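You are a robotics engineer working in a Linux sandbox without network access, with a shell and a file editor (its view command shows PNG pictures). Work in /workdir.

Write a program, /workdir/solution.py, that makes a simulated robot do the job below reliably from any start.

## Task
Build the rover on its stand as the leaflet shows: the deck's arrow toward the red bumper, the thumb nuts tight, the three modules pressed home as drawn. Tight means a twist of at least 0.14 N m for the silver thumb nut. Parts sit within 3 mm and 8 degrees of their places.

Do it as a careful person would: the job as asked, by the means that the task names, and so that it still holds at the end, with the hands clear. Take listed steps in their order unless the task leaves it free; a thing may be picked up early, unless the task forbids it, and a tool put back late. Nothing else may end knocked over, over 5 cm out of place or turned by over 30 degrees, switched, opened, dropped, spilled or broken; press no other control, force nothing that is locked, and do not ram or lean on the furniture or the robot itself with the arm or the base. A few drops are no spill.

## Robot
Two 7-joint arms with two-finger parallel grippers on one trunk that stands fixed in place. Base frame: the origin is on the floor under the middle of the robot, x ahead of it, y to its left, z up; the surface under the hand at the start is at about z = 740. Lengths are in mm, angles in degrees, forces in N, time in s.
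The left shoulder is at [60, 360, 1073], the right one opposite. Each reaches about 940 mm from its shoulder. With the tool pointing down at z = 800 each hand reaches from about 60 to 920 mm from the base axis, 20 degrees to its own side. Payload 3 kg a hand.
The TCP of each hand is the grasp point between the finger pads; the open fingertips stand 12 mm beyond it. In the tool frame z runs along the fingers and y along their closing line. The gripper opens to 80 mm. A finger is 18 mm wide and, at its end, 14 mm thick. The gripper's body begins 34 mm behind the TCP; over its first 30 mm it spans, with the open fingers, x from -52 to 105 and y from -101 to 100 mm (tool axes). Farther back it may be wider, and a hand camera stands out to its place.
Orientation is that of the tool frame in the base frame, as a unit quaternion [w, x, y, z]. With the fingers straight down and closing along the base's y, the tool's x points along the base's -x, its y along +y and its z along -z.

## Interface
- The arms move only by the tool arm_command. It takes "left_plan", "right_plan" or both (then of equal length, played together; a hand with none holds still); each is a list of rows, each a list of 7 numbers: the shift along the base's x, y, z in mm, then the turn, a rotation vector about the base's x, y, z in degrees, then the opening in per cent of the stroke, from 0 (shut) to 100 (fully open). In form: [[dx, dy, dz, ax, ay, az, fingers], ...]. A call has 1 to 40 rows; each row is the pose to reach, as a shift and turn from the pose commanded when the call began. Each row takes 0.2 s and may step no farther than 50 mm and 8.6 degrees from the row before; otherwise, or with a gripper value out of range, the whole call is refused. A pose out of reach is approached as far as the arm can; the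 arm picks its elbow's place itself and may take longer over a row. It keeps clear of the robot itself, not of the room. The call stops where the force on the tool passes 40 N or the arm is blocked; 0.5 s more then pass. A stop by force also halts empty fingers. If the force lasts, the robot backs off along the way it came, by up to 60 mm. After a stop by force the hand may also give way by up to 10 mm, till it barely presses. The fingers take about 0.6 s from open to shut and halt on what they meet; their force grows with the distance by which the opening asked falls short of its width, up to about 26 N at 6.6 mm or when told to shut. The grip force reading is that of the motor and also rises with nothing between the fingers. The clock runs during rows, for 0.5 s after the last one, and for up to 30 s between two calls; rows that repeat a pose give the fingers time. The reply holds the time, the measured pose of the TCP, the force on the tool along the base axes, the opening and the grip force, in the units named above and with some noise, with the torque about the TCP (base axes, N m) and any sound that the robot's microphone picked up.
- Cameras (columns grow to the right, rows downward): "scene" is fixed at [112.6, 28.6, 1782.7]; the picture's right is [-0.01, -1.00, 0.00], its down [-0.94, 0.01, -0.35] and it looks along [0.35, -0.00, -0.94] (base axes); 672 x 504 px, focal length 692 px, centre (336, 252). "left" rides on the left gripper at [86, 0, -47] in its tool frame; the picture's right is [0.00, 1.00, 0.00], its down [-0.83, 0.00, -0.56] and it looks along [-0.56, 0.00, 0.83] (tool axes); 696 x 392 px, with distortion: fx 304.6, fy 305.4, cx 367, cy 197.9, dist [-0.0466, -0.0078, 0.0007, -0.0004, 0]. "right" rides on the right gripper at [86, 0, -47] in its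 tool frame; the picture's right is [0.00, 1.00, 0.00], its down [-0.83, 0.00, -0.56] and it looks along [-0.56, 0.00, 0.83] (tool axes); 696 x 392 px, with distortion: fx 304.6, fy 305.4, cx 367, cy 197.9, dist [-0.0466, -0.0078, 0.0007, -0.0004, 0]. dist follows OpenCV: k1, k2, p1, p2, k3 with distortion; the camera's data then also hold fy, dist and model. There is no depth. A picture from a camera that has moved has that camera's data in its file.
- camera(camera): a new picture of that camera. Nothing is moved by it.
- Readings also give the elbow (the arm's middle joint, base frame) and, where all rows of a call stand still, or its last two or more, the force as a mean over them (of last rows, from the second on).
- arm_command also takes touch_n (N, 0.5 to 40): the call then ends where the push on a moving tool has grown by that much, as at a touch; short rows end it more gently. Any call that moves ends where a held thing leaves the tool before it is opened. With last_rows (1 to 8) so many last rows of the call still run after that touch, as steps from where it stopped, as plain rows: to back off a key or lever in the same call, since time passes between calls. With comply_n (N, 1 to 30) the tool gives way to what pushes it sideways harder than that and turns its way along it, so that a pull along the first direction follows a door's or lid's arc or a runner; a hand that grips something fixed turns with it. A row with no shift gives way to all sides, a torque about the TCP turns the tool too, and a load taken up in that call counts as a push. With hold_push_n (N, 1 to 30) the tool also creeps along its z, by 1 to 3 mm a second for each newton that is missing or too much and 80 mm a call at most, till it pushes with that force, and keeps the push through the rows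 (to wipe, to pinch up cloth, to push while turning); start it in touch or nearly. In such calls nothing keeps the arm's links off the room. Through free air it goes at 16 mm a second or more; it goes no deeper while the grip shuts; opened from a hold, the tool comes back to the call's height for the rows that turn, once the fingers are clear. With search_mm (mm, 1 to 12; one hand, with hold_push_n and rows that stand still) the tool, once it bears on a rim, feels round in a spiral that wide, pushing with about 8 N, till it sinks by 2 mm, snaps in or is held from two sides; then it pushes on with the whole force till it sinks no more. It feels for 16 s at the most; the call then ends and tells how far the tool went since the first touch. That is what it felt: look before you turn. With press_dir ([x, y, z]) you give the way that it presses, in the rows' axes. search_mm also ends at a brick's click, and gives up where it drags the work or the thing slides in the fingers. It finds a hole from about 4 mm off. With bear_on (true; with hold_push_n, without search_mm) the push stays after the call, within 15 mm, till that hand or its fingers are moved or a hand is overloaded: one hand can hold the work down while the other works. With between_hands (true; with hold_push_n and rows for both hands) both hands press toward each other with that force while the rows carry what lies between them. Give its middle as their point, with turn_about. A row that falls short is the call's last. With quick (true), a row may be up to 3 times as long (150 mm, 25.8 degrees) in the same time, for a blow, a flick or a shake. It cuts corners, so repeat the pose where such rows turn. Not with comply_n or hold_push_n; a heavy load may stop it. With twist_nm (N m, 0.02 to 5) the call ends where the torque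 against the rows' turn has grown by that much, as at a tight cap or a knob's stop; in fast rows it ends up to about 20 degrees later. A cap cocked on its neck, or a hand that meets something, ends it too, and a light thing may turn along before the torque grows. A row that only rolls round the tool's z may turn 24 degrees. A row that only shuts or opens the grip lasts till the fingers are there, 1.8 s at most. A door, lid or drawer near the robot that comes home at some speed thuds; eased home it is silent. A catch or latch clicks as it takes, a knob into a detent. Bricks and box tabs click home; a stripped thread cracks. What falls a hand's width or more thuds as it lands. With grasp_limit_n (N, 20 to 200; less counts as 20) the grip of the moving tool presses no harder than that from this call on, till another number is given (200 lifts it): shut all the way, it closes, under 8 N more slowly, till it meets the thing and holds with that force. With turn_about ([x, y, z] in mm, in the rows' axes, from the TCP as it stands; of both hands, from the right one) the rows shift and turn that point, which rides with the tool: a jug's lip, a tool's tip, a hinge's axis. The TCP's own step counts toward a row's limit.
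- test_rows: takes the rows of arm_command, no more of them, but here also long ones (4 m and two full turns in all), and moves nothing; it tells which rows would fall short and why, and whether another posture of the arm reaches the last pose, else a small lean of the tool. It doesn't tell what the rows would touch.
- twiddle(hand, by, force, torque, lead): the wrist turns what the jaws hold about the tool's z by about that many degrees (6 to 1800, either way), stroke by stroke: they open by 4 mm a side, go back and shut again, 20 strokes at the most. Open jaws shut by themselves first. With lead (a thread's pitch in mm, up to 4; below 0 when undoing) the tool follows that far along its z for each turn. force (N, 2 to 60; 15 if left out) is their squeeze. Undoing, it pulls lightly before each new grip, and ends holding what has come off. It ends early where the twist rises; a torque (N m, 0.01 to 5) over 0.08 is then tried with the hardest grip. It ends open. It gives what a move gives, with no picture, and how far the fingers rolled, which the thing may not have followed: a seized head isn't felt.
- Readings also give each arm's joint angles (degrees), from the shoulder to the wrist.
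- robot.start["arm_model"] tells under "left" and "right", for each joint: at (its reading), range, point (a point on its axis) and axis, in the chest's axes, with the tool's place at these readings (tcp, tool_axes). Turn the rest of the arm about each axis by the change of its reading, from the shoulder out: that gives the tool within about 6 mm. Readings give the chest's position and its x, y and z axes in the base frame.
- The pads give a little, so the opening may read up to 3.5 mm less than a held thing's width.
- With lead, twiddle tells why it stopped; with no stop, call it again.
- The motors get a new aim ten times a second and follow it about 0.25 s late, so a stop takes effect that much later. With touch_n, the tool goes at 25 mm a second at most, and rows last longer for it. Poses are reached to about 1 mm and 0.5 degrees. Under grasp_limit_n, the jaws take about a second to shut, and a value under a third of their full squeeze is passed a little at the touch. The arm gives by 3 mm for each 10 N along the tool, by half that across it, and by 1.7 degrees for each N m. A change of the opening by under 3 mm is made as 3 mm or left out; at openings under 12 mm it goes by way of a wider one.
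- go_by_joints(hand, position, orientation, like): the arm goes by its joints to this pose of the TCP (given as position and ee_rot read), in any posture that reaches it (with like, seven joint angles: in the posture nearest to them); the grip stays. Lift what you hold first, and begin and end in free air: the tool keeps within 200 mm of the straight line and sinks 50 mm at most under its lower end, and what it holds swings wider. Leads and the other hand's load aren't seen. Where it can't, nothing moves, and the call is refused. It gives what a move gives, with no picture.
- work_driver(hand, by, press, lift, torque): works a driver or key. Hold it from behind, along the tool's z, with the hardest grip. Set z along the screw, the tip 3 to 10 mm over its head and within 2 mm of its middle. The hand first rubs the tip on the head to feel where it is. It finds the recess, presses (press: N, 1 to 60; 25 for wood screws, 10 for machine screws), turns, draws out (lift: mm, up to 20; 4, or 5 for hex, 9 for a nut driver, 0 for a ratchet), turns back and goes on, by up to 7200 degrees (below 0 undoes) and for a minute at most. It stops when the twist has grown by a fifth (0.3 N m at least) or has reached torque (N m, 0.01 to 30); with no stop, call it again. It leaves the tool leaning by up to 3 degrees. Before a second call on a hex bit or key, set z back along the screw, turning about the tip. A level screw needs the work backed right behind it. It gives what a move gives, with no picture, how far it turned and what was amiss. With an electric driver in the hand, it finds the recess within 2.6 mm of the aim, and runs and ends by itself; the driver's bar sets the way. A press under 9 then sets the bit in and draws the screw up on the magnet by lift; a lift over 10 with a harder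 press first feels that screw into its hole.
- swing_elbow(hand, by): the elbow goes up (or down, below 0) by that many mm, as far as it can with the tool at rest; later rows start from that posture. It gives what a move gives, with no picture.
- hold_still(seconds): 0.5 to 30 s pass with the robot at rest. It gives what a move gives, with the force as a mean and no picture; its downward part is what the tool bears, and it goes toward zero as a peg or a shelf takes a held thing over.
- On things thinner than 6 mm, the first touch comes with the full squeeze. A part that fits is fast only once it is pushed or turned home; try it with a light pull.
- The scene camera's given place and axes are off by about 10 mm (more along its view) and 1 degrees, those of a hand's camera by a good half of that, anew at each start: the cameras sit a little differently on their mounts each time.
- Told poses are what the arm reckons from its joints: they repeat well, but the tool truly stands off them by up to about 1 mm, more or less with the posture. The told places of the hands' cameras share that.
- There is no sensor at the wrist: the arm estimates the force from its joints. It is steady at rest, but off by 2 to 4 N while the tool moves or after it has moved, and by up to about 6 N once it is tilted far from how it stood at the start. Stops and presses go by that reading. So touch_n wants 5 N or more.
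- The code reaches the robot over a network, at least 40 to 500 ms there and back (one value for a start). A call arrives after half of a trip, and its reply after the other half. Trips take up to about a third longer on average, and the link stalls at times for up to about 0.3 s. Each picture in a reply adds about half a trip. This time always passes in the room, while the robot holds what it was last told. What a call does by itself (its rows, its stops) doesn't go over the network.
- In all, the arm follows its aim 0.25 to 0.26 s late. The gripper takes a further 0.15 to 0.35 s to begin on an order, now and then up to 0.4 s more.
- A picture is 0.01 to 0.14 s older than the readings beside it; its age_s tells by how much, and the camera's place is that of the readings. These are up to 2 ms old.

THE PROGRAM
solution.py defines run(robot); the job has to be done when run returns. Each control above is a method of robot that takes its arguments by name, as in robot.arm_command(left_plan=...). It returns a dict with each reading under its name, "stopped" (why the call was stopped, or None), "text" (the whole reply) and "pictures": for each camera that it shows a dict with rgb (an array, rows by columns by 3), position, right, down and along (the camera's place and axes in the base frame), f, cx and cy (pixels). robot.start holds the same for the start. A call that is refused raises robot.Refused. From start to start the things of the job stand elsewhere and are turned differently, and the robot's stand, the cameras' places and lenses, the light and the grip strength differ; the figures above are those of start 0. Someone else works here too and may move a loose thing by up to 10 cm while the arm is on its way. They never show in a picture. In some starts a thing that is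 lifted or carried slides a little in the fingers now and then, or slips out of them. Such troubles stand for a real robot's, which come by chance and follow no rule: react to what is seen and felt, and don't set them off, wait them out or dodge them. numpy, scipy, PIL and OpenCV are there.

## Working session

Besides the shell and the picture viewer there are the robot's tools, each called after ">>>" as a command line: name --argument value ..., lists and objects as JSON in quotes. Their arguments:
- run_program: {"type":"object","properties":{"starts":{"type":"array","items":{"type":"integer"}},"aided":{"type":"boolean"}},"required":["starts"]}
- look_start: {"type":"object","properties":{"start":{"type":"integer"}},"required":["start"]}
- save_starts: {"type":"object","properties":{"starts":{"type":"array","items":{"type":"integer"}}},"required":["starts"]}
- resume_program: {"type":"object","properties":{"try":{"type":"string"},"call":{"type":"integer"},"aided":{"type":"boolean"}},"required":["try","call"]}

Start 0 reads:
time_s: 0.0
left_position: [607.3, 134.1, 1064.8]
left_ee_rot: [0.0, -0.001, 1.0, 0.0]
left_wrist_force: [0.0, 0.0, 0.0]
left_wrist_torque: [0.0, 0.0, 0.0]
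left_opening: 79.9
left_finger_force: 0.0
left_joint angles: [17.9, 7.9, 4.8, 109.4, -0.8, 62.7, 23.0]
left_elbow: [177.1, 314.9, 1374.9]
right_position: [450.5, -288.7, 1118.6]
right_ee_rot: [0.0, -0.001, 1.0, -0.001]
right_wrist_force: [0.0, 0.0, 0.0]
right_wrist_torque: [0.0, 0.0, 0.0]
right_opening: 79.9
right_finger_force: 0.0
right_joint angles: [4.8, -28.6, 4.8, 140.1, 2.4, 68.5, 8.1]
right_elbow: [-19.1, -359.9, 1390.1]
chest position: [0.0, -0.1, 1073.0]
chest axes: [[1.0, 0.0004, 0.0], [-0.0004, 1.0, 0.0], [0.0, 0.0, 1.0]]
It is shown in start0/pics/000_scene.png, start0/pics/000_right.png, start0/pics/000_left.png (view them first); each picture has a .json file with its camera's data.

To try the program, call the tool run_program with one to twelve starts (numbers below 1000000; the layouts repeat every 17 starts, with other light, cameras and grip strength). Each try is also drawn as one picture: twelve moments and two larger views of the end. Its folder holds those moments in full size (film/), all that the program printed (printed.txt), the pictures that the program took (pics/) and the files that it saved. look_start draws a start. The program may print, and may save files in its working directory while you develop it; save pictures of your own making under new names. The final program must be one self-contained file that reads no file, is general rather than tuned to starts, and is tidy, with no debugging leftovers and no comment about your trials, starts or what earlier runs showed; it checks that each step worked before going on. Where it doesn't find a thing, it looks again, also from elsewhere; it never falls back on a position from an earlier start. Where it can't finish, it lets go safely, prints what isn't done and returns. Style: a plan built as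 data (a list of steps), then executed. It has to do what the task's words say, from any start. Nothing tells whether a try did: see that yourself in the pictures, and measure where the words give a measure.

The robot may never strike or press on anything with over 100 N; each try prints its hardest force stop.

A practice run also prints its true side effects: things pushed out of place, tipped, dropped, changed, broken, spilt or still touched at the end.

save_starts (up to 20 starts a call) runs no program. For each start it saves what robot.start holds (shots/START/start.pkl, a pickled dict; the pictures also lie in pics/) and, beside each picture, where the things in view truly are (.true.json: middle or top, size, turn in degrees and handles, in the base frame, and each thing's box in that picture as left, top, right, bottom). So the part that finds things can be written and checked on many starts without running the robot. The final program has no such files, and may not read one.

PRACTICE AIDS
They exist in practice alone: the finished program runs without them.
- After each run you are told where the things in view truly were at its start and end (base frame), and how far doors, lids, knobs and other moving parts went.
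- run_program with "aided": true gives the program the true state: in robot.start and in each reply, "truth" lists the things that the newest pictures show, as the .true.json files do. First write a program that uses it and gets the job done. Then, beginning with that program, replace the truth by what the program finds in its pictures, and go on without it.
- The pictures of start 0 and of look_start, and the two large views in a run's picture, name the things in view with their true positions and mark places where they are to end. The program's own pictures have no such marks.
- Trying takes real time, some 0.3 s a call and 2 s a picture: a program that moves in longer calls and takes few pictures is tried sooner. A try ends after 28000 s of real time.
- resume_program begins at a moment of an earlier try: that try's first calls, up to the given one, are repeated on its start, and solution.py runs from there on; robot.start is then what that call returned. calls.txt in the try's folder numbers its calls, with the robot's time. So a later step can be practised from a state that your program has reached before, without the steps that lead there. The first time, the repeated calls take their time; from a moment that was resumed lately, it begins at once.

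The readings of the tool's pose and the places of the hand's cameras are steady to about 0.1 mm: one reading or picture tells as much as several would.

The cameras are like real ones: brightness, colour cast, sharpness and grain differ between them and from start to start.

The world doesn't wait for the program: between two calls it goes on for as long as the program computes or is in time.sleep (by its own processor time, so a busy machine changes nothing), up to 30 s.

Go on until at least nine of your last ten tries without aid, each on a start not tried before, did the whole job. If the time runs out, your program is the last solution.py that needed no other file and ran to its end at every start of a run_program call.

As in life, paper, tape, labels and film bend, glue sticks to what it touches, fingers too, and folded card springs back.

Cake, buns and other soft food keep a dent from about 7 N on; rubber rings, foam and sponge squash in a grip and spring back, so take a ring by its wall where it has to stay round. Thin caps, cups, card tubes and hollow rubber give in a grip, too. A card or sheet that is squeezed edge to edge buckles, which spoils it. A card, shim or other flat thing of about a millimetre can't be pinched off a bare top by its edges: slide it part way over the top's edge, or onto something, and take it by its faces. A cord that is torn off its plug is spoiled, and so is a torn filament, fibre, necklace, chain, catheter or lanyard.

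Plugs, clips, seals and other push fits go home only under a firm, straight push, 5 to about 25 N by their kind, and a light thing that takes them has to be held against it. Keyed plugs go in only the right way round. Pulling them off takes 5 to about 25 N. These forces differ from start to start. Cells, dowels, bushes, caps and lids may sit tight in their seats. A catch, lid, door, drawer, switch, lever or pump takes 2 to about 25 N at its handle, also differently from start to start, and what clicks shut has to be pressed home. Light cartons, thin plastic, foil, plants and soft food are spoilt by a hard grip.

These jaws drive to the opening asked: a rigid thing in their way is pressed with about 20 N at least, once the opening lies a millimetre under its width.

```bash
cd /workdir && ls -laR . | head -50 && cat start0/pics/*.json; nproc; python3 -c "import cv2,scipy,numpy;print(cv2.__version__,scipy.__version__,numpy.__version__)"
```

```text
.:
total 16
drwxr-xr-x  4 agent agent 4096 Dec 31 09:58 .
drwxr-xr-x 22 root  root  4096 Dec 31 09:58 ..
drwxr-xr-x  2 agent agent 4096 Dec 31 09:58 pics
drwxr-xr-x  3 agent agent 4096 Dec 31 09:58 start0

./pics:
total 8
drwxr-xr-x 2 agent agent 4096 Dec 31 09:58 .
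drwxr-xr-x 4 agent agent 4096 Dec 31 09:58 ..

./start0:
total 12
drwxr-xr-x 3 agent agent 4096 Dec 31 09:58 .
drwxr-xr-x 4 agent agent 4096 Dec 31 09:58 ..
drwxr-xr-x 2 agent agent 4096 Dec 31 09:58 pics

./start0/pics:
total 1344
drwxr-xr-x 2 agent agent   4096 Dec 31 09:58 .
drwxr-xr-x 3 agent agent   4096 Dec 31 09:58 ..
-rw-r--r-- 1 agent agent    273 Jan  1  1970 000_left.json
-rw-r--r-- 1 agent agent 403850 Jan  1  1970 000_left.png
-rw-r--r-- 1 agent agent    275 Jan  1  1970 000_right.json
-rw-r--r-- 1 agent agent 420345 Jan  1  1970 000_right.png
-rw-r--r-- 1 agent agent    195 Jan  1  1970 000_scene.json
-rw-r--r-- 1 agent agent 527370 Jan  1  1970 000_scene.png
{"position": [521.5, 133.7, 1112.4], "right": [-0.0011, 1.0, 0.0007], "down": [0.8267, 0.0004, 0.5626], "along": [0.5626, 0.0013, -0.8267], "f": 304.6, "cx": 367.0, "cy": 197.9, "fy": 305.4, "dist": [-0.0466, -0.0078, 0.0007, -0.0004, 0], "model": "radial", "age_s": 0.126}{"position": [365.0, -288.8, 1166.7], "right": [-0.0026, 1.0, -0.0004], "down": [0.8269, 0.0023, 0.5623], "along": [0.5623, 0.0012, -0.8269], "f": 304.6, "cx": 367.0, "cy": 197.9, "fy": 305.4, "dist": [-0.0466, -0.0078, 0.0007, -0.0004, 0], "model": "radial", "age_s": 0.135}{"position": [112.6, 28.6, 1782.7], "right": [-0.011, -0.9999, 0.0], "down": [-0.9358, 0.0103, -0.3524], "along": [0.3524, -0.0039, -0.9358], "f": 692.4, "cx": 336.0, "cy": 252.0, "age_s": 0.128}2
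4.12.0 1.16.1 2.3.5
```

View /workdir/start0/pics/000_scene.png

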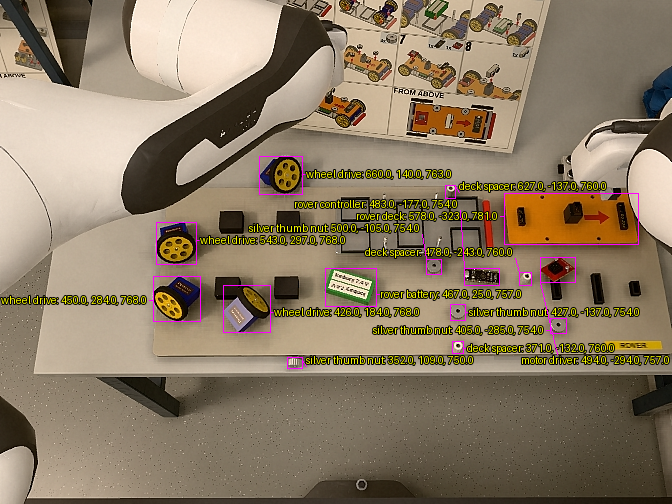

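View /workdir/start0/pics/000_right.png

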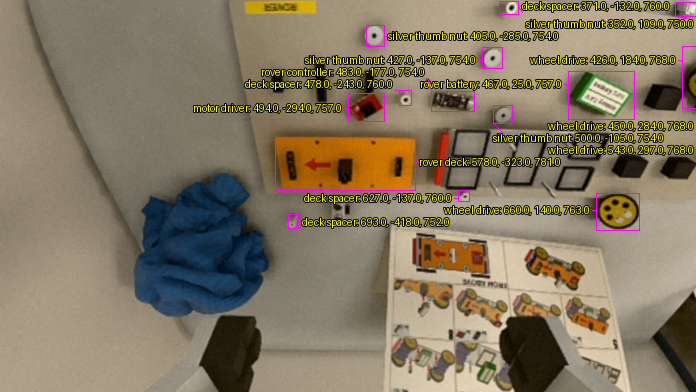

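View /workdir/start0/pics/000_left.png

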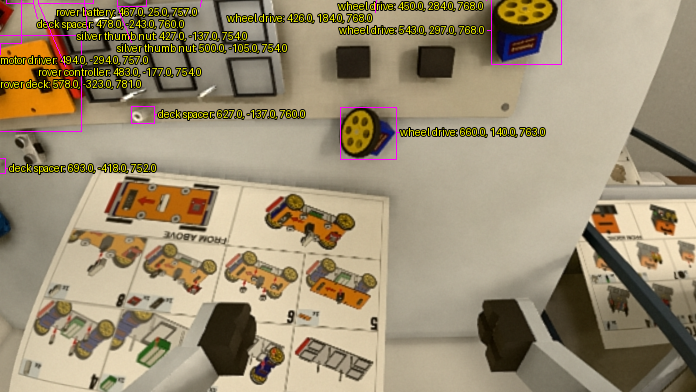

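>>> save_starts --starts '[0,1,2,3,4,5,6,7,8,9,10,11,12,13,14,15,16]'

```text
shots/0: start.pkl, pics/000_scene.true.json, pics/000_right.true.json, pics/000_left.true.json
shots/1: start.pkl, pics/000_scene.true.json, pics/000_right.true.json, pics/000_left.true.json
shots/2: start.pkl, pics/000_scene.true.json, pics/000_right.true.json, pics/000_left.true.json
shots/3: start.pkl, pics/000_scene.true.json, pics/000_right.true.json, pics/000_left.true.json
shots/4: start.pkl, pics/000_scene.true.json, pics/000_right.true.json, pics/000_left.true.json
shots/5: start.pkl, pics/000_scene.true.json, pics/000_right.true.json, pics/000_left.true.json
shots/6: start.pkl, pics/000_scene.true.json, pics/000_right.true.json, pics/000_left.true.json
shots/7: start.pkl, pics/000_scene.true.json, pics/000_right.true.json, pics/000_left.true.json
shots/8: start.pkl, pics/000_scene.true.json, pics/000_right.true.json, pics/000_left.true.json
shots/9: start.pkl, pics/000_scene.true.json, pics/000_right.true.json, pics/000_left.true.json
shots/10: start.pkl, pics/000_scene.true.json, pics/000_right.true.json, pics/000_left.true.json
shots/11: start.pkl, pics/000_scene.true.json, pics/000_right.true.json, pics/000_left.true.json
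shots/12: start.pkl, pics/000_scene.true.json, pics/000_right.true.json, pics/000_left.true.json
shots/13: start.pkl, pics/000_scene.true.json, pics/000_right.true.json, pics/000_left.true.json
shots/14: start.pkl, pics/000_scene.true.json, pics/000_right.true.json, pics/000_left.true.json
shots/15: start.pkl, pics/000_scene.true.json, pics/000_right.true.json, pics/000_left.true.json
shots/16: start.pkl, pics/000_scene.true.json, pics/000_right.true.json, pics/000_left.true.json
```

>>> look_start --start 1

```text
time_s: 0.0
left_position: [503.4, 333.7, 1081.7]
left_ee_rot: [0.0, 0.001, 1.0, 0.0]
left_wrist_force: [0.0, 0.0, 0.0]
left_wrist_torque: [0.0, 0.0, 0.0]
left_opening: 80.1
left_finger_force: 0.1
left_joint angles: [1.7, -18.3, 1.7, 136.7, 0.6, 61.6, 2.9]
left_elbow: [38.8, 357.8, 1399.0]
right_position: [504.6, -146.9, 1052.9]
right_ee_rot: [0.0, 0.0, 1.0, 0.0]
right_wrist_force: [0.0, 0.0, 0.0]
right_wrist_torque: [0.0, 0.0, 0.0]
right_opening: 80.1
right_finger_force: 0.1
right_joint angles: [19.5, -8.1, 6.0, 130.7, 1.0, 57.4, 24.9]
right_elbow: [91.1, -339.9, 1397.1]
chest position: [0.1, 0.0, 1073.1]
chest axes: [[1.0, 0.0, 0.0], [0.0, 1.0, 0.0], [0.0, 0.0, 1.0]]
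pictures: runs/002_start1/pics/000_scene.png, runs/002_start1/pics/000_right.png, runs/002_start1/pics/000_left.png
```

```bash
cd /workdir && ls -R shots/0 runs && cat shots/0/pics/000_scene.true.json && python3 -c "
import pickle
d=pickle.load(open('shots/0/start.pkl','rb'))
for k,v in d.items():
    if k!='pictures': print(k,':',v)
print({k:{a:b for a,b in v.items() if a!='rgb'} for k,v in d['pictures'].items()})
"
```

```text
runs:
002_start1

runs/002_start1:
pics

runs/002_start1/pics:
000_left.json
000_left.png
000_right.json
000_right.png
000_scene.json
000_scene.png

shots/0:
pics
start.pkl

shots/0/pics:
000_left.json
000_left.png
000_left.true.json
000_right.json
000_right.png
000_right.true.json
000_scene.json
000_scene.png
000_scene.true.json
{"time_s": 0.0, "things": [{"name": "wheel drive", "centre": [543.0, 297.0, 768.0], "size": [60.0, 50.0, 60.0], "yaw": -74.0, "tilt": 26, "foot_top_z": [731.0, 806.0], "box": [156, 222, 196, 264]}, {"name": "wheel drive", "centre": [450.0, 284.0, 768.0], "size": [60.0, 50.0, 60.0], "yaw": -122.0, "tilt": 26, "foot_top_z": [731.0, 806.0], "box": [153, 276, 200, 321]}, {"name": "wheel drive", "centre": [660.0, 140.0, 763.0], "size": [60.0, 50.0, 60.0], "yaw": -35.0, "tilt": 36, "foot_top_z": [724.0, 802.0], "box": [259, 156, 302, 194]}, {"name": "wheel drive", "centre": [426.0, 184.0, 768.0], "size": [60.0, 50.0, 60.0], "yaw": 38.0, "tilt": 26, "foot_top_z": [731.0, 806.0], "box": [223, 285, 270, 332]}, {"name": "rover battery", "centre": [467.0, 25.0, 757.0], "size": [36.0, 70.0, 19.0], "yaw": -18.0, "tilt": 0, "foot_top_z": [748.0, 767.0], "box": [325, 268, 376, 306]}, {"name": "deck spacer", "centre": [371.0, -132.0, 760.0], "size": [12.0, 12.0, 24.0], "yaw": -82.0, "tilt": 0, "foot_top_z": [748.0, 772.0], "box": [452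, 341, 463, 353]}, {"name": "deck spacer", "centre": [627.0, -137.0, 760.0], "size": [12.0, 12.0, 24.0], "yaw": -90.0, "tilt": 0, "foot_top_z": [748.0, 772.0], "box": [445, 185, 455, 198]}, {"name": "deck spacer", "centre": [478.0, -243.0, 760.0], "size": [12.0, 12.0, 24.0], "yaw": -12.0, "tilt": 0, "foot_top_z": [748.0, 772.0], "box": [519, 272, 531, 285]}, {"name": "deck spacer", "centre": [693.0, -418.0, 752.0], "size": [12.0, 12.0, 24.0], "yaw": 34.0, "tilt": 0, "foot_top_z": [740.0, 764.0]}, {"name": "rover deck", "centre": [578.0, -323.0, 781.0], "size": [200.0, 86.0, 42.0], "yaw": -90.0, "tilt": 0, "foot_top_z": [760.0, 802.0], "box": [504, 193, 638, 244]}, {"name": "silver thumb nut", "centre": [352.0, 109.0, 750.0], "size": [22.0, 21.0, 12.0], "yaw": 91.0, "tilt": 90, "foot_top_z": [740.0, 761.0], "box": [287, 357, 302, 368]}, {"name": "silver thumb nut", "centre": [405.0, -285.0, 754.0], "size": [22.0, 21.0, 12.0], "yaw": -3.0, "tilt": 0, "foot_top_z": [748.0, 760.0], "box": [550, 318, 566, 333]}, {"name": "silver thumb nut", "centre": [427.0, -137.0, 754.0], "size": [22.0, 21.0, 12.0], "yaw": -80.0, "tilt": 0, "foot_top_z": [748.0, 760.0], "box": [450, 304, 465, 320]}, {"name": "silver thumb nut", "centre": [500.0, -105.0, 754.0], "size": [22.0, 21.0, 12.0], "yaw": 88.0, "tilt": 0, "foot_top_z": [748.0, 760.0], "box": [426, 259, 441, 274]}, {"name": "motor driver", "centre": [494.0, -294.0, 757.0], "size": [34.0, 40.0, 19.0], "yaw": 31.0, "tilt": 30, "foot_top_z": [741.0, 774.0], "box": [540, 257, 575, 282]}, {"name": "rover controller", "centre": [483.0, -177.0, 754.0], "size": [21.0, 53.0, 12.0], "yaw": -7.0, "tilt": 0, "foot_top_z": [748.0, 760.0], "box": [464, 268, 499, 285]}]}stopped : None
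text : time_s: 0.0
left_position: [607.3, 134.1, 1064.8]
left_ee_rot: [0.0, -0.001, 1.0, 0.0]
left_wrist_force: [0.0, 0.0, 0.0]
left_wrist_torque: [0.0, 0.0, 0.0]
left_opening: 79.9
left_finger_force: 0.0
left_joint angles: [17.9, 7.9, 4.8, 109.4, -0.8, 62.7, 23.0]
left_elbow: [177.1, 314.9, 1374.9]
right_position: [450.5, -288.7, 1118.6]
right_ee_rot: [0.0, -0.001, 1.0, -0.001]
right_wrist_force: [0.0, 0.0, 0.0]
right_wrist_torque: [0.0, 0.0, 0.0]
right_opening: 79.9
right_finger_force: 0.0
right_joint angles: [4.8, -28.6, 4.8, 140.1, 2.4, 68.5, 8.1]
right_elbow: [-19.1, -359.9, 1390.1]
chest position: [0.0, -0.1, 1073.0]
chest axes: [[1.0, 0.0004, 0.0], [-0.0004, 1.0, 0.0], [0.0, 0.0, 1.0]]
time_s : 0.0
left_position : [607.3, 134.1, 1064.8]
left_ee_rot : [0.0, -0.001, 1.0, 0.0]
left_wrist_force : [0.0, 0.0, 0.0]
left_wrist_torque : [0.0, 0.0, 0.0]
left_opening : 79.9
left_finger_force : 0.0
left_joint angles : [17.9, 7.9, 4.8, 109.4, -0.8, 62.7, 23.0]
left_elbow : [177.1, 314.9, 1374.9]
right_position : [450.5, -288.7, 1118.6]
right_ee_rot : [0.0, -0.001, 1.0, -0.001]
right_wrist_force : [0.0, 0.0, 0.0]
right_wrist_torque : [0.0, 0.0, 0.0]
right_opening : 79.9
right_finger_force : 0.0
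right_joint angles : [4.8, -28.6, 4.8, 140.1, 2.4, 68.5, 8.1]
right_elbow : [-19.1, -359.9, 1390.1]
chest position : [0.0, -0.1, 1073.0]
chest axes : [[1.0, 0.0004, 0.0], [-0.0004, 1.0, 0.0], [0.0, 0.0, 1.0]]
arm_model : {'left': {'at': [17.87, 7.91, 4.79, 109.44, -0.76, 62.66, 23.01], 'range': [[-164.0, 164.0], [-99.0, 99.0], [-164.0, 164.0], [6.0, 174.0], [-164.0, 164.0], [-33.0, 179.0], [-209.0, 119.0]], 'point': [[60.0, 360.0, 0.0], [60.0, 360.0, 0.0], [101.4, 346.6, 313.0], [176.8, 315.1, 301.7], [526.2, 168.3, 198.7], [526.2, 168.3, 198.7], [607.3, 134.0, 91.7]], 'axis': [[0.0, 0.0, -1.0], [0.3068, 0.9518, 0.0], [-0.1311, 0.0423, -0.9905], [0.3845, 0.9231, -0.0115], [-0.8181, 0.3464, 0.4591], [0.3901, 0.9208, 0.0002], [-0.0003, -0.0001, 1.0]], 'slides': [False, False, False, False, False, False, False], 'tcp': [607.3, 134.0, -8.3], 'tool_axes': [[-1.0, -0.0008, -0.0003], [-0.0008, 1.0, 0.0001], [0.0003, 0.0001, -1.0]]}, 'right': {'at': [4.84, -28.63, 4.83, 140.07, 2.42, 68.49, 8.07], 'range': [[-164.0, 164.0], [-99.0, 99.0], [-164.0, 164.0], [6.0, 174.0], [-164.0, 164.0], [-33.0, 179.0], [-209.0, 119.0]], 'point': [[60.0, -360.0, 0.0], [60.0, -360.0, 0.0], [-90.9, -372.8, 277.4], [-19.6, -359.8, 316.8], [363.5, -301.2, 252.6], [363.5, -301.2, 252.6], [450.6, -288.8, 145.6]], 'axis': [[0.0, 0.0, 1.0], [-0.0844, 0.9964, 0.0], [-0.4774, -0.0404, 0.8777], [-0.1577, 0.9867, -0.0403], [0.9209, 0.1322, -0.3667], [-0.1424, 0.9898, -0.001], [0.0001, -0.001, -1.0]], 'slides': [False, False, False, False, False, False, False], 'tcp': [450.6, -288.9, 45.6], 'tool_axes': [[-1.0, -0.002, -0.0001], [-0.002, 1.0, -0.001], [0.0001, -0.001, -1.0]]}}
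{'scene': {'position': array([ 112.6,   28.6, 1782.7]), 'right': array([-0.011 , -0.9999,  0.    ]), 'down': array([-0.9358,  0.0103, -0.3524]), 'along': array([ 0.3524, -0.0039, -0.9358]), 'f': 692.4, 'cx': 336.0, 'cy': 252.0, 'age_s': 0.128}, 'right': {'position': array([ 365. , -288.8, 1166.7]), 'right': array([-2.6e-03,  1.0e+00, -4.0e-04]), 'down': array([0.8269, 0.0023, 0.5623]), 'along': array([ 0.5623,  0.0012, -0.8269]), 'f': 304.6, 'cx': 367.0, 'cy': 197.9, 'fy': 305.4, 'dist': array([-0.0466, -0.0078,  0.0007, -0.0004,  0.    ]), 'model': 'radial', 'age_s': 0.135}, 'left': {'position': array([ 521.5,  133.7, 1112.4]), 'right': array([-1.1e-03,  1.0e+00,  7.0e-04]), 'down': array([8.267e-01, 4.000e-04, 5.626e-01]), 'along': array([ 0.5626,  0.0013, -0.8267]), 'f': 304.6, 'cx': 367.0, 'cy': 197.9, 'fy': 305.4, 'dist': array([-0.0466, -0.0078,  0.0007, -0.0004,  0.    ]), 'model': 'radial', 'age_s': 0.126}}
```

View /workdir/runs/002_start1/pics/000_scene.png

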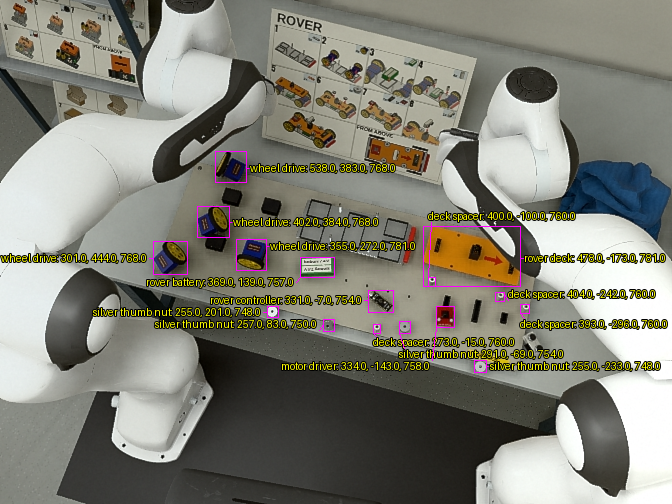

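```bash
cd /workdir && mkdir -p dev v && python3 -c "
import json,glob
for s in range(17):
    th={}
    for c in ['scene','left','right']:
        for t in json.load(open(f'shots/{s}/pics/000_{c}.true.json'))['things']:
            th[(t['name'],tuple(t['centre']))]=t
    print('start',s, len(th))
    for k,t in sorted(th.items()):
        print('   ',t['name'],t['centre'],t['size'] if s==0 or 'sens' in t['name'] else '',t['yaw'],t['tilt'],t['foot_top_z'],{a:b for a,b in t.items() if a not in ('name','centre','size','yaw','tilt','foot_top_z','box')} or '')
" > v/truth.txt; head -100 v/truth.txt; awk '{print $1,$2}' v/truth.txt | sort | uniq -c | grep -v start
python3 -c "
from PIL import Image
for k in range(3):
    W=Image.new('RGB',(672*3,504*2))
    for i in range(6):
        s=k*6+i
        if s<17: W.paste(Image.open(f'/workdir/shots/{s}/pics/000_scene.png'),(672*(i%3),504*(i//3)))
    W.save(f'/workdir/v/all{k}.jpg',quality=92)
"
```

```text
start 0 16
    deck spacer [371.0, -132.0, 760.0] [12.0, 12.0, 24.0] -82.0 0 [748.0, 772.0] 
    deck spacer [478.0, -243.0, 760.0] [12.0, 12.0, 24.0] -12.0 0 [748.0, 772.0] 
    deck spacer [627.0, -137.0, 760.0] [12.0, 12.0, 24.0] -90.0 0 [748.0, 772.0] 
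    deck spacer [693.0, -418.0, 752.0] [12.0, 12.0, 24.0] 34.0 0 [740.0, 764.0] 
    motor driver [494.0, -294.0, 757.0] [34.0, 40.0, 19.0] 31.0 30 [741.0, 774.0] 
    rover battery [467.0, 25.0, 757.0] [36.0, 70.0, 19.0] -18.0 0 [748.0, 767.0] 
    rover controller [483.0, -177.0, 754.0] [21.0, 53.0, 12.0] -7.0 0 [748.0, 760.0] 
    rover deck [578.0, -323.0, 781.0] [200.0, 86.0, 42.0] -90.0 0 [760.0, 802.0] 
    silver thumb nut [352.0, 109.0, 750.0] [22.0, 21.0, 12.0] 91.0 90 [740.0, 761.0] 
    silver thumb nut [405.0, -285.0, 754.0] [22.0, 21.0, 12.0] -3.0 0 [748.0, 760.0] 
    silver thumb nut [427.0, -137.0, 754.0] [22.0, 21.0, 12.0] -80.0 0 [748.0, 760.0] 
    silver thumb nut [500.0, -105.0, 754.0] [22.0, 21.0, 12.0] 88.0 0 [748.0, 760.0] 
    wheel drive [426.0, 184.0, 768.0] [60.0, 50.0, 60.0] 38.0 26 [731.0, 806.0] 
    wheel drive [450.0, 284.0, 768.0] [60.0, 50.0, 60.0] -122.0 26 [731.0, 806.0] 
    wheel drive [543.0, 297.0, 768.0] [60.0, 50.0, 60.0] -74.0 26 [731.0, 806.0] 
    wheel drive [660.0, 140.0, 763.0] [60.0, 50.0, 60.0] -35.0 36 [724.0, 802.0] 
start 1 16
    deck spacer [273.0, -15.0, 760.0]  30.0 0 [748.0, 772.0] 
    deck spacer [393.0, -296.0, 760.0]  68.0 0 [748.0, 772.0] 
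    deck spacer [400.0, -100.0, 760.0]  -116.0 0 [748.0, 772.0] 
    deck spacer [404.0, -242.0, 760.0]  -59.0 0 [748.0, 772.0] 
    motor driver [334.0, -143.0, 758.0]  -79.0 3 [747.0, 769.0] 
    rover battery [369.0, 139.0, 757.0]  -163.0 0 [748.0, 767.0] 
    rover controller [331.0, -7.0, 754.0]  -24.0 0 [748.0, 760.0] 
    rover deck [478.0, -173.0, 781.0]  -90.0 0 [760.0, 802.0] 
    silver thumb nut [255.0, -233.0, 748.0]  -150.0 22 [737.0, 759.0] 
    silver thumb nut [255.0, 201.0, 748.0]  147.0 21 [737.0, 759.0] 
    silver thumb nut [257.0, 83.0, 750.0]  58.0 49 [735.0, 766.0] 
    silver thumb nut [291.0, -69.0, 754.0]  15.0 0 [748.0, 760.0] 
    wheel drive [301.0, 444.0, 768.0]  50.0 26 [731.0, 806.0] 
    wheel drive [355.0, 272.0, 781.0]  -90.0 0 [751.0, 811.0] 
    wheel drive [402.0, 384.0, 768.0]  32.0 26 [731.0, 806.0] 
    wheel drive [538.0, 383.0, 768.0]  176.0 26 [731.0, 806.0] 
start 2 16
    deck spacer [271.0, -66.0, 760.0]  -24.0 0 [748.0, 772.0] 
    deck spacer [377.0, -111.0, 760.0]  9.0 0 [748.0, 772.0] 
    deck spacer [384.0, -13.0, 760.0]  -157.0 0 [748.0, 772.0] 
    deck spacer [581.0, -32.0, 752.0]  -119.0 0 [740.0, 764.0] 
    motor driver [411.0, -369.0, 750.0]  116.0 0 [740.0, 759.0] 
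    rover battery [294.0, 56.0, 757.0]  133.0 0 [748.0, 767.0] 
    rover controller [365.0, -218.0, 755.0]  -144.0 2 [748.0, 762.0] 
    rover deck [478.0, -223.0, 781.0]  -90.0 0 [760.0, 802.0] 
    silver thumb nut [251.0, 137.0, 750.0]  97.0 90 [737.0, 764.0] 
    silver thumb nut [256.0, -140.0, 750.0]  95.0 47 [738.0, 761.0] 
    silver thumb nut [300.0, -231.0, 754.0]  -26.0 0 [748.0, 760.0] 
    silver thumb nut [535.0, 22.0, 754.0]  -54.0 0 [748.0, 760.0] 
    wheel drive [288.0, 222.0, 768.0]  58.0 26 [731.0, 806.0] 
    wheel drive [352.0, 413.0, 767.0]  21.0 33 [723.0, 811.0] 
    wheel drive [422.0, 310.0, 768.0]  -11.0 26 [731.0, 806.0] 
    wheel drive [547.0, 230.0, 763.0]  -90.0 37 [724.0, 802.0] 
start 3 16
    deck spacer [468.0, 168.0, 760.0]  -83.0 0 [748.0, 772.0] 
    deck spacer [531.0, -244.0, 760.0]  66.0 0 [748.0, 772.0] 
    deck spacer [546.0, -298.0, 760.0]  132.0 0 [748.0, 772.0] 
    deck spacer [756.0, -20.0, 746.0]  -84.0 90 [737.0, 754.0] 
    motor driver [740.0, -85.0, 758.0]  109.0 0 [748.0, 767.0] 
    rover battery [749.0, 265.0, 757.0]  57.0 11 [740.0, 773.0] 
    rover controller [536.0, -413.0, 746.0]  118.0 0 [740.0, 752.0] 
    rover deck [678.0, -223.0, 781.0]  -90.0 0 [760.0, 802.0] 
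    silver thumb nut [451.0, -309.0, 750.0]  -88.0 90 [740.0, 761.0] 
    silver thumb nut [465.0, 92.0, 754.0]  42.0 0 [748.0, 760.0] 
    silver thumb nut [555.0, -2.0, 754.0]  -9.0 0 [748.0, 760.0] 
    silver thumb nut [594.0, 5.0, 754.0]  -16.0 0 [748.0, 760.0] 
    wheel drive [536.0, 398.0, 768.0]  -26.0 26 [731.0, 806.0] 
    wheel drive [555.0, 222.0, 781.0]  -91.0 0 [751.0, 811.0] 
    wheel drive [616.0, 205.0, 773.0]  145.0 90 [738.0, 809.0] 
    wheel drive [650.0, 357.0, 768.0]  -161.0 26 [731.0, 806.0] 
start 4 16
    deck spacer [359.0, -20.0, 760.0]  176.0 0 [748.0, 772.0] 
    deck spacer [389.0, -186.0, 760.0]  -161.0 0 [748.0, 772.0] 
    deck spacer [426.0, -169.0, 760.0]  53.0 0 [748.0, 772.0] 
    deck spacer [605.0, -27.0, 746.0]  93.0 90 [738.0, 754.0] 
    motor driver [408.0, -237.0, 757.0]  -60.0 30 [741.0, 774.0] 
    rover battery [409.0, 128.0, 757.0]  -46.0 0 [748.0, 767.0] 
    rover controller [388.0, -373.0, 746.0]  176.0 0 [740.0, 752.0] 
    rover deck [528.0, -173.0, 781.0]  -90.0 0 [760.0, 802.0] 
    silver thumb nut [302.0, -19.0, 750.0]  -90.0 90 [736.0, 765.0] 
    silver thumb nut [306.0, -103.0, 749.0]  -92.0 44 [738.0, 761.0] 
    silver thumb nut [307.0, 106.0, 750.0]  -90.0 48 [738.0, 762.0] 
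    silver thumb nut [342.0, -233.0, 754.0]  -131.0 0 [748.0, 760.0] 
    wheel drive [339.0, 338.0, 768.0]  81.0 26 [731.0, 806.0] 
    wheel drive [365.0, 252.0, 768.0]  -5.0 26 [731.0, 806.0] 
    wheel drive [535.0, 313.0, 771.0]  76.0 25 [728.0, 814.0] 
    wheel drive [617.0, 409.0, 763.0]  -69.0 37 [724.0, 802.0] 
start 5 16
    deck spacer [420.0, -177.0, 760.0]  1.0 0 [748.0, 772.0] 
    deck spacer [504.0, -330.0, 760.0]  -33.0 0 [748.0, 772.0] 
    deck spacer [527.0, -247.0, 760.0]  69.0 0 [748.0, 772.0] 
    deck spacer [626.0, -447.0, 760.0]  -179.0 0 [748.0, 772.0] 
    motor driver [555.0, -298.0, 757.0]  19.0 30 [741.0, 774.0] 
    rover battery [430.0, -58.0, 757.0]  -73.0 0 [748.0, 767.0] 
    rover controller [730.0, -189.0, 746.0]  -129.0 0 [740.0, 752.0] 
    rover deck [628.0, -323.0, 781.0]  -90.0 0 [760.0, 802.0] 
    silver thumb nut [401.0, 151.0, 750.0]  -86.0 90 [736.0, 765.0] 
    silver thumb nut [414.0, 106.0, 754.0]  -169.0 0 [748.0, 760.0] 
    silver thumb nut [417.0, -125.0, 754.0]  -113.0 0 [748.0, 760.0] 
    silver thumb nut [466.0, -279.0, 754.0]  -13.0 0 [748.0, 760.0] 
    wheel drive [469.0, 164.0, 768.0]  134.0 26 [731.0, 806.0] 
    wheel drive [510.0, 34.0, 768.0]  -141.0 26 [731.0, 806.0] 
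     68 deck spacer
     17 motor driver
     17 rover battery
     17 rover controller
     17 rover deck
     68 silver thumb
     68 wheel drive
```

View /workdir/v/all0.jpg

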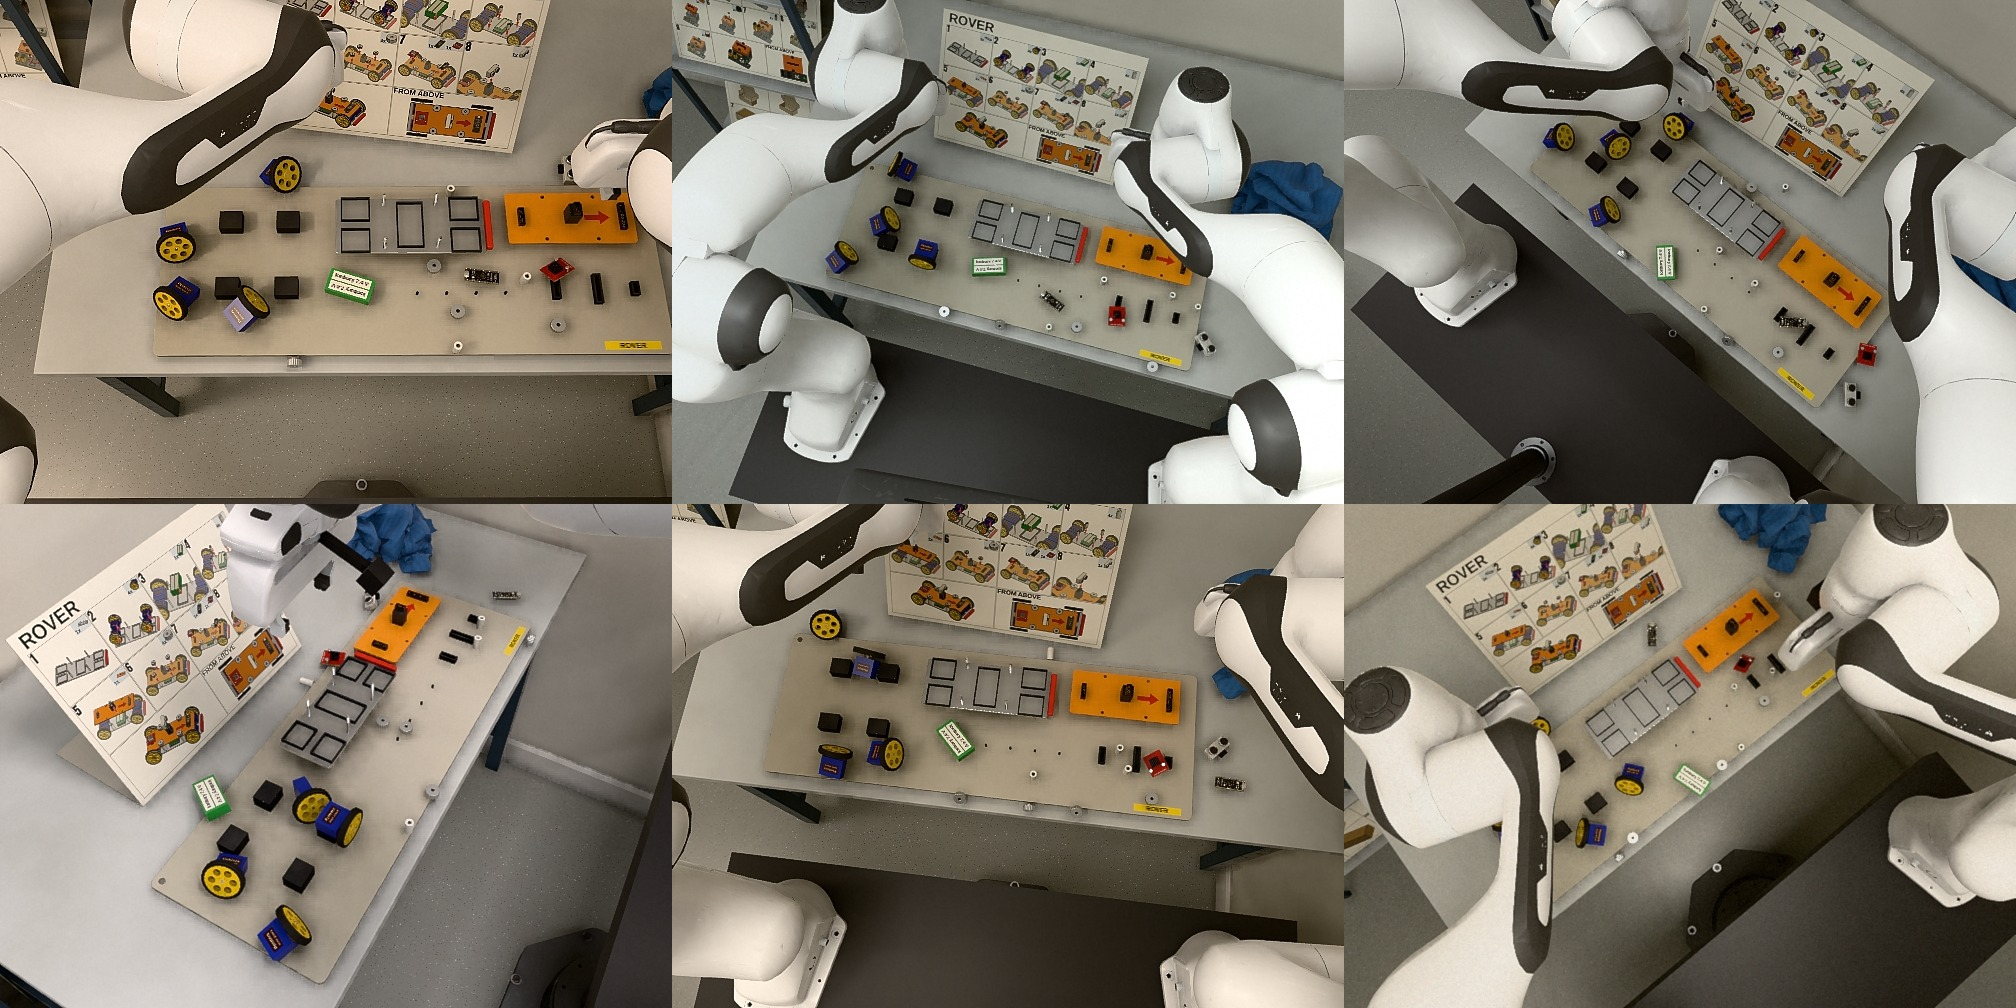

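```bash
cd /workdir && tail -n +101 v/truth.txt | sed 's/\.0//g; s/silver thumb //; s/deck spacer/sp/; s/wheel drive/wh/; s/rover //; s/^ *//' | tr '\n' ';' | sed 's/start/\nstart/g; s/, /,/g'
```

```text
wh [573,289,768]  59 26 [731,806] ;wh [721,130,763]  -77 37 [724,802] ;
start 6 16;sp [364,285,760]  81 0 [748,772] ;sp [473,-150,760]  11 0 [748,772] ;sp [512,-249,760]  163 0 [748,772] ;sp [666,-142,752]  21 0 [740,764] ;motor driver [463,-240,762]  -90 0 [752,771] ;battery [421,64,757]  137 0 [748,767] ;controller [653,-79,746]  175 45 [734,758] ;deck [578,-273,781]  -90 0 [760,802] ;nut [355,143,749]  116 43 [735,764] ;nut [374,-87,754]  52 0 [748,760] ;nut [377,-399,754]  -107 0 [748,760] ;nut [651,-15,748]  -87 22 [738,758] ;wh [432,336,768]  102 26 [731,806] ;wh [563,158,781]  -43 0 [751,811] ;wh [630,253,768]  -165 26 [731,806] ;wh [681,173,760]  -90 26 [723,798] ;
start 7 16;sp [488,-124,760]  168 0 [748,772] ;sp [601,-145,760]  -83 0 [748,772] ;sp [728,-57,760]  93 0 [748,772] ;sp [762,-34,752]  128 0 [740,764] ;motor driver [574,-90,758]  -160 0 [748,767] ;battery [484,154,757]  96 0 [748,767] ;controller [596,-250,754]  -179 45 [742,766] ;deck [678,-223,781]  -90 0 [760,802] ;nut [473,-270,754]  151 0 [748,760] ;nut [476,-70,754]  -63 0 [748,760] ;nut [481,9,754]  -170 0 [748,760] ;nut [715,7,754]  -66 0 [748,760] ;wh [484,349,768]  90 26 [731,806] ;wh [555,222,781]  -90 0 [751,811] ;wh [679,395,768]  -109 26 [731,806] ;wh [756,198,763]  -88 37 [724,802] ;
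start 8 16;sp [335,-268,760]  -162 0 [748,772] ;sp [443,-185,760]  148 0 [748,772] ;sp [448,-319,760]  -92 0 [748,772] ;sp [585,-154,760]  -8 0 [748,772] ;motor driver [377,-311,757]  -172 30 [741,774] ;battery [334,58,757]  -33 0 [748,767] ;controller [602,-94,752]  107 17 [737,766] ;deck [528,-273,781]  -90 0 [760,802] ;nut [321,-321,754]  53 0 [748,760] ;nut [322,-213,754]  -122 0 [748,760] ;nut [351,-150,754]  -3 0 [748,760] ;nut [375,-13,754]  26 0 [748,760] ;wh [357,211,768]  -12 26 [731,806] ;wh [367,274,768]  -90 26 [731,806] ;wh [475,160,773]  115 90 [738,809] ;wh [587,215,768]  174 26 [731,806] ;
start 9 16;sp [364,-170,760]  -138 0 [748,772] ;sp [433,-145,760]  -158 0 [748,772] ;sp [437,-210,760]  59 0 [748,772] ;sp [489,-46,760]  30 0 [748,772] ;motor driver [498,-177,758]  30 0 [748,767] ;battery [398,104,757]  -26 0 [748,767] ;controller [464,-253,758]  -90 0 [752,764] ;deck [578,-223,781]  -90 0 [760,802] ;nut [355,-271,748]  -90 22 [738,757] ;nut [357,-311,750]  93 51 [738,762] ;nut [357,-40,750]  153 51 [736,764] ;nut [620,16,754]  -76 0 [748,760] ;wh [403,203,768]  -93 26 [731,806] ;wh [521,407,768]  9 27 [728,808] ;wh [574,184,773]  -99 37 [727,820] ;wh [658,218,763]  -42 37 [724,802] ;
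start 10 16;sp [373,42,760]  -154 0 [748,772] ;sp [501,-202,760]  -169 0 [748,772] ;sp [634,-114,760]  69 0 [748,772] ;sp [736,-297,752]  60 0 [740,764] ;motor driver [495,-452,750]  -18 0 [740,759] ;battery [446,12,757]  -78 0 [748,767] ;controller [507,-270,754]  168 0 [748,760] ;deck [578,-273,781]  -90 0 [760,802] ;nut [351,-21,750]  69 90 [737,764] ;nut [355,-143,748]  -67 22 [737,759] ;nut [405,-301,754]  150 0 [748,760] ;nut [418,-86,754]  146 0 [748,760] ;wh [379,148,768]  77 26 [727,809] ;wh [558,133,768]  -110 26 [731,806] ;wh [646,323,763]  -74 37 [724,802] ;wh [687,156,765]  -62 90 [730,801] ;
start 11 16;sp [305,-50,752]  -60 0 [740,764] ;sp [385,-304,760]  -165 0 [748,772] ;sp [480,-368,752]  103 0 [740,764] ;sp [592,-28,760]  -99 0 [748,772] ;motor driver [617,-223,750]  -65 0 [740,759] ;battery [400,139,757]  125 0 [748,767] ;controller [395,-394,746]  36 0 [740,752] ;deck [528,-223,781]  -90 0 [760,802] ;nut [316,85,754]  29 0 [748,760] ;nut [317,8,754]  30 0 [748,760] ;nut [348,-201,754]  148 0 [748,760] ;nut [349,-277,754]  130 0 [748,760] ;wh [358,218,768]  -163 26 [731,806] ;wh [492,279,768]  32 26 [731,806] ;wh [546,374,768]  -134 26 [731,806] ;wh [589,241,765]  111 15 [729,801] ;
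start 12 16;sp [641,-169,760]  170 0 [748,772] ;sp [655,-371,746]  -92 90 [738,754] ;sp [658,-99,746]  -93 90 [737,754] ;sp [677,-130,752]  -87 0 [740,764] ;motor driver [463,-476,750]  -13 0 [740,759] ;battery [650,129,756]  -166 16 [740,772] ;controller [487,-224,754]  -108 0 [748,760] ;deck [578,-323,781]  -90 0 [760,802] ;nut [352,127,750]  97 90 [740,761] ;nut [364,-336,754]  12 0 [748,760] ;nut [366,-374,754]  177 0 [748,760] ;nut [376,-157,754]  129 0 [748,760] ;wh [419,30,768]  109 26 [731,806] ;wh [538,214,780]  -104 4 [748,812] ;wh [587,87,774]  -76 46 [727,821] ;wh [630,229,768]  176 26 [730,806] ;
start 13 16;sp [318,-231,760]  -110 0 [748,772] ;sp [385,-231,760]  -58 0 [748,772] ;sp [435,-486,760]  32 0 [748,772] ;sp [625,-184,752]  121 0 [740,764] ;motor driver [627,-389,750]  33 0 [740,759] ;battery [333,-66,757]  -1 0 [748,767] ;controller [481,-573,746]  -58 0 [740,752] ;deck [528,-373,781]  -90 0 [760,802] ;nut [325,-143,754]  -155 0 [748,760] ;nut [338,-471,754]  86 0 [748,760] ;nut [351,-347,754]  68 0 [748,760] ;nut [444,-111,754]  -114 0 [748,760] ;wh [376,195,768]  -119 26 [731,806] ;wh [383,86,779]  -132 9 [744,815] ;wh [586,91,765]  79 15 [729,801] ;wh [607,197,763]  -84 37 [724,802] ;
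start 14 16;sp [324,-105,760]  -57 0 [748,772] ;sp [463,-391,752]  -116 0 [740,764] ;sp [563,-47,752]  -53 0 [740,764] ;sp [582,-236,752]  -5 0 [740,764] ;motor driver [351,-161,757]  74 30 [741,774] ;battery [280,217,757]  -178 0 [748,767] ;controller [364,-253,758]  -90 0 [752,764] ;deck [478,-223,781]  -90 0 [760,802] ;nut [278,-277,754]  126 0 [748,760] ;nut [292,-165,754]  108 0 [748,760] ;nut [399,8,754]  -174 0 [748,760] ;nut [539,24,754]  75 0 [748,760] ;wh [287,41,768]  133 26 [731,806] ;wh [402,200,772]  -10 27 [727,816] ;wh [421,350,768]  101 26 [731,806] ;wh [531,225,765]  75 15 [729,801] ;
start 15 16;sp [319,87,760]  3 0 [748,772] ;sp [381,-113,760]  163 0 [748,772] ;sp [447,-130,760]  144 0 [748,772] ;sp [624,-128,752]  71 0 [740,764] ;motor driver [416,-43,758]  81 0 [748,767] ;battery [330,302,757]  150 0 [748,767] ;controller [410,-229,755]  -140 2 [748,762] ;deck [528,-223,781]  -90 0 [760,802] ;nut [317,12,754]  -16 0 [748,760] ;nut [325,-234,754]  -44 0 [748,760] ;nut [378,7,754]  -128 0 [748,760] ;nut [599,28,750]  -94 51 [738,763] ;wh [331,145,768]  131 26 [731,806] ;wh [483,296,768]  20 26 [731,806] ;wh [523,395,768]  -15 26 [731,806] ;wh [608,299,763]  -85 37 [724,802] ;
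start 16 16;sp [376,210,760]  8 0 [748,772] ;sp [452,-398,760]  89 0 [748,772] ;sp [472,-202,760]  -179 0 [748,772] ;sp [636,-71,760]  -62 0 [748,772] ;motor driver [537,-430,750]  114 0 [740,759] ;battery [452,84,757]  -178 0 [748,767] ;controller [649,-234,746]  0 0 [740,752] ;deck [578,-273,781]  -90 0 [760,802] ;nut [357,-369,750]  154 52 [736,765] ;nut [372,34,754]  69 0 [748,760] ;nut [377,-151,754]  57 0 [748,760] ;nut [495,-33,754]  146 0 [748,760] ;wh [421,325,768]  -116 26 [731,806] ;wh [538,196,773]  -24 33 [727,819] ;wh [571,351,768]  61 26 [731,806] ;wh [650,195,765]  139 15 [729,801] ;
```

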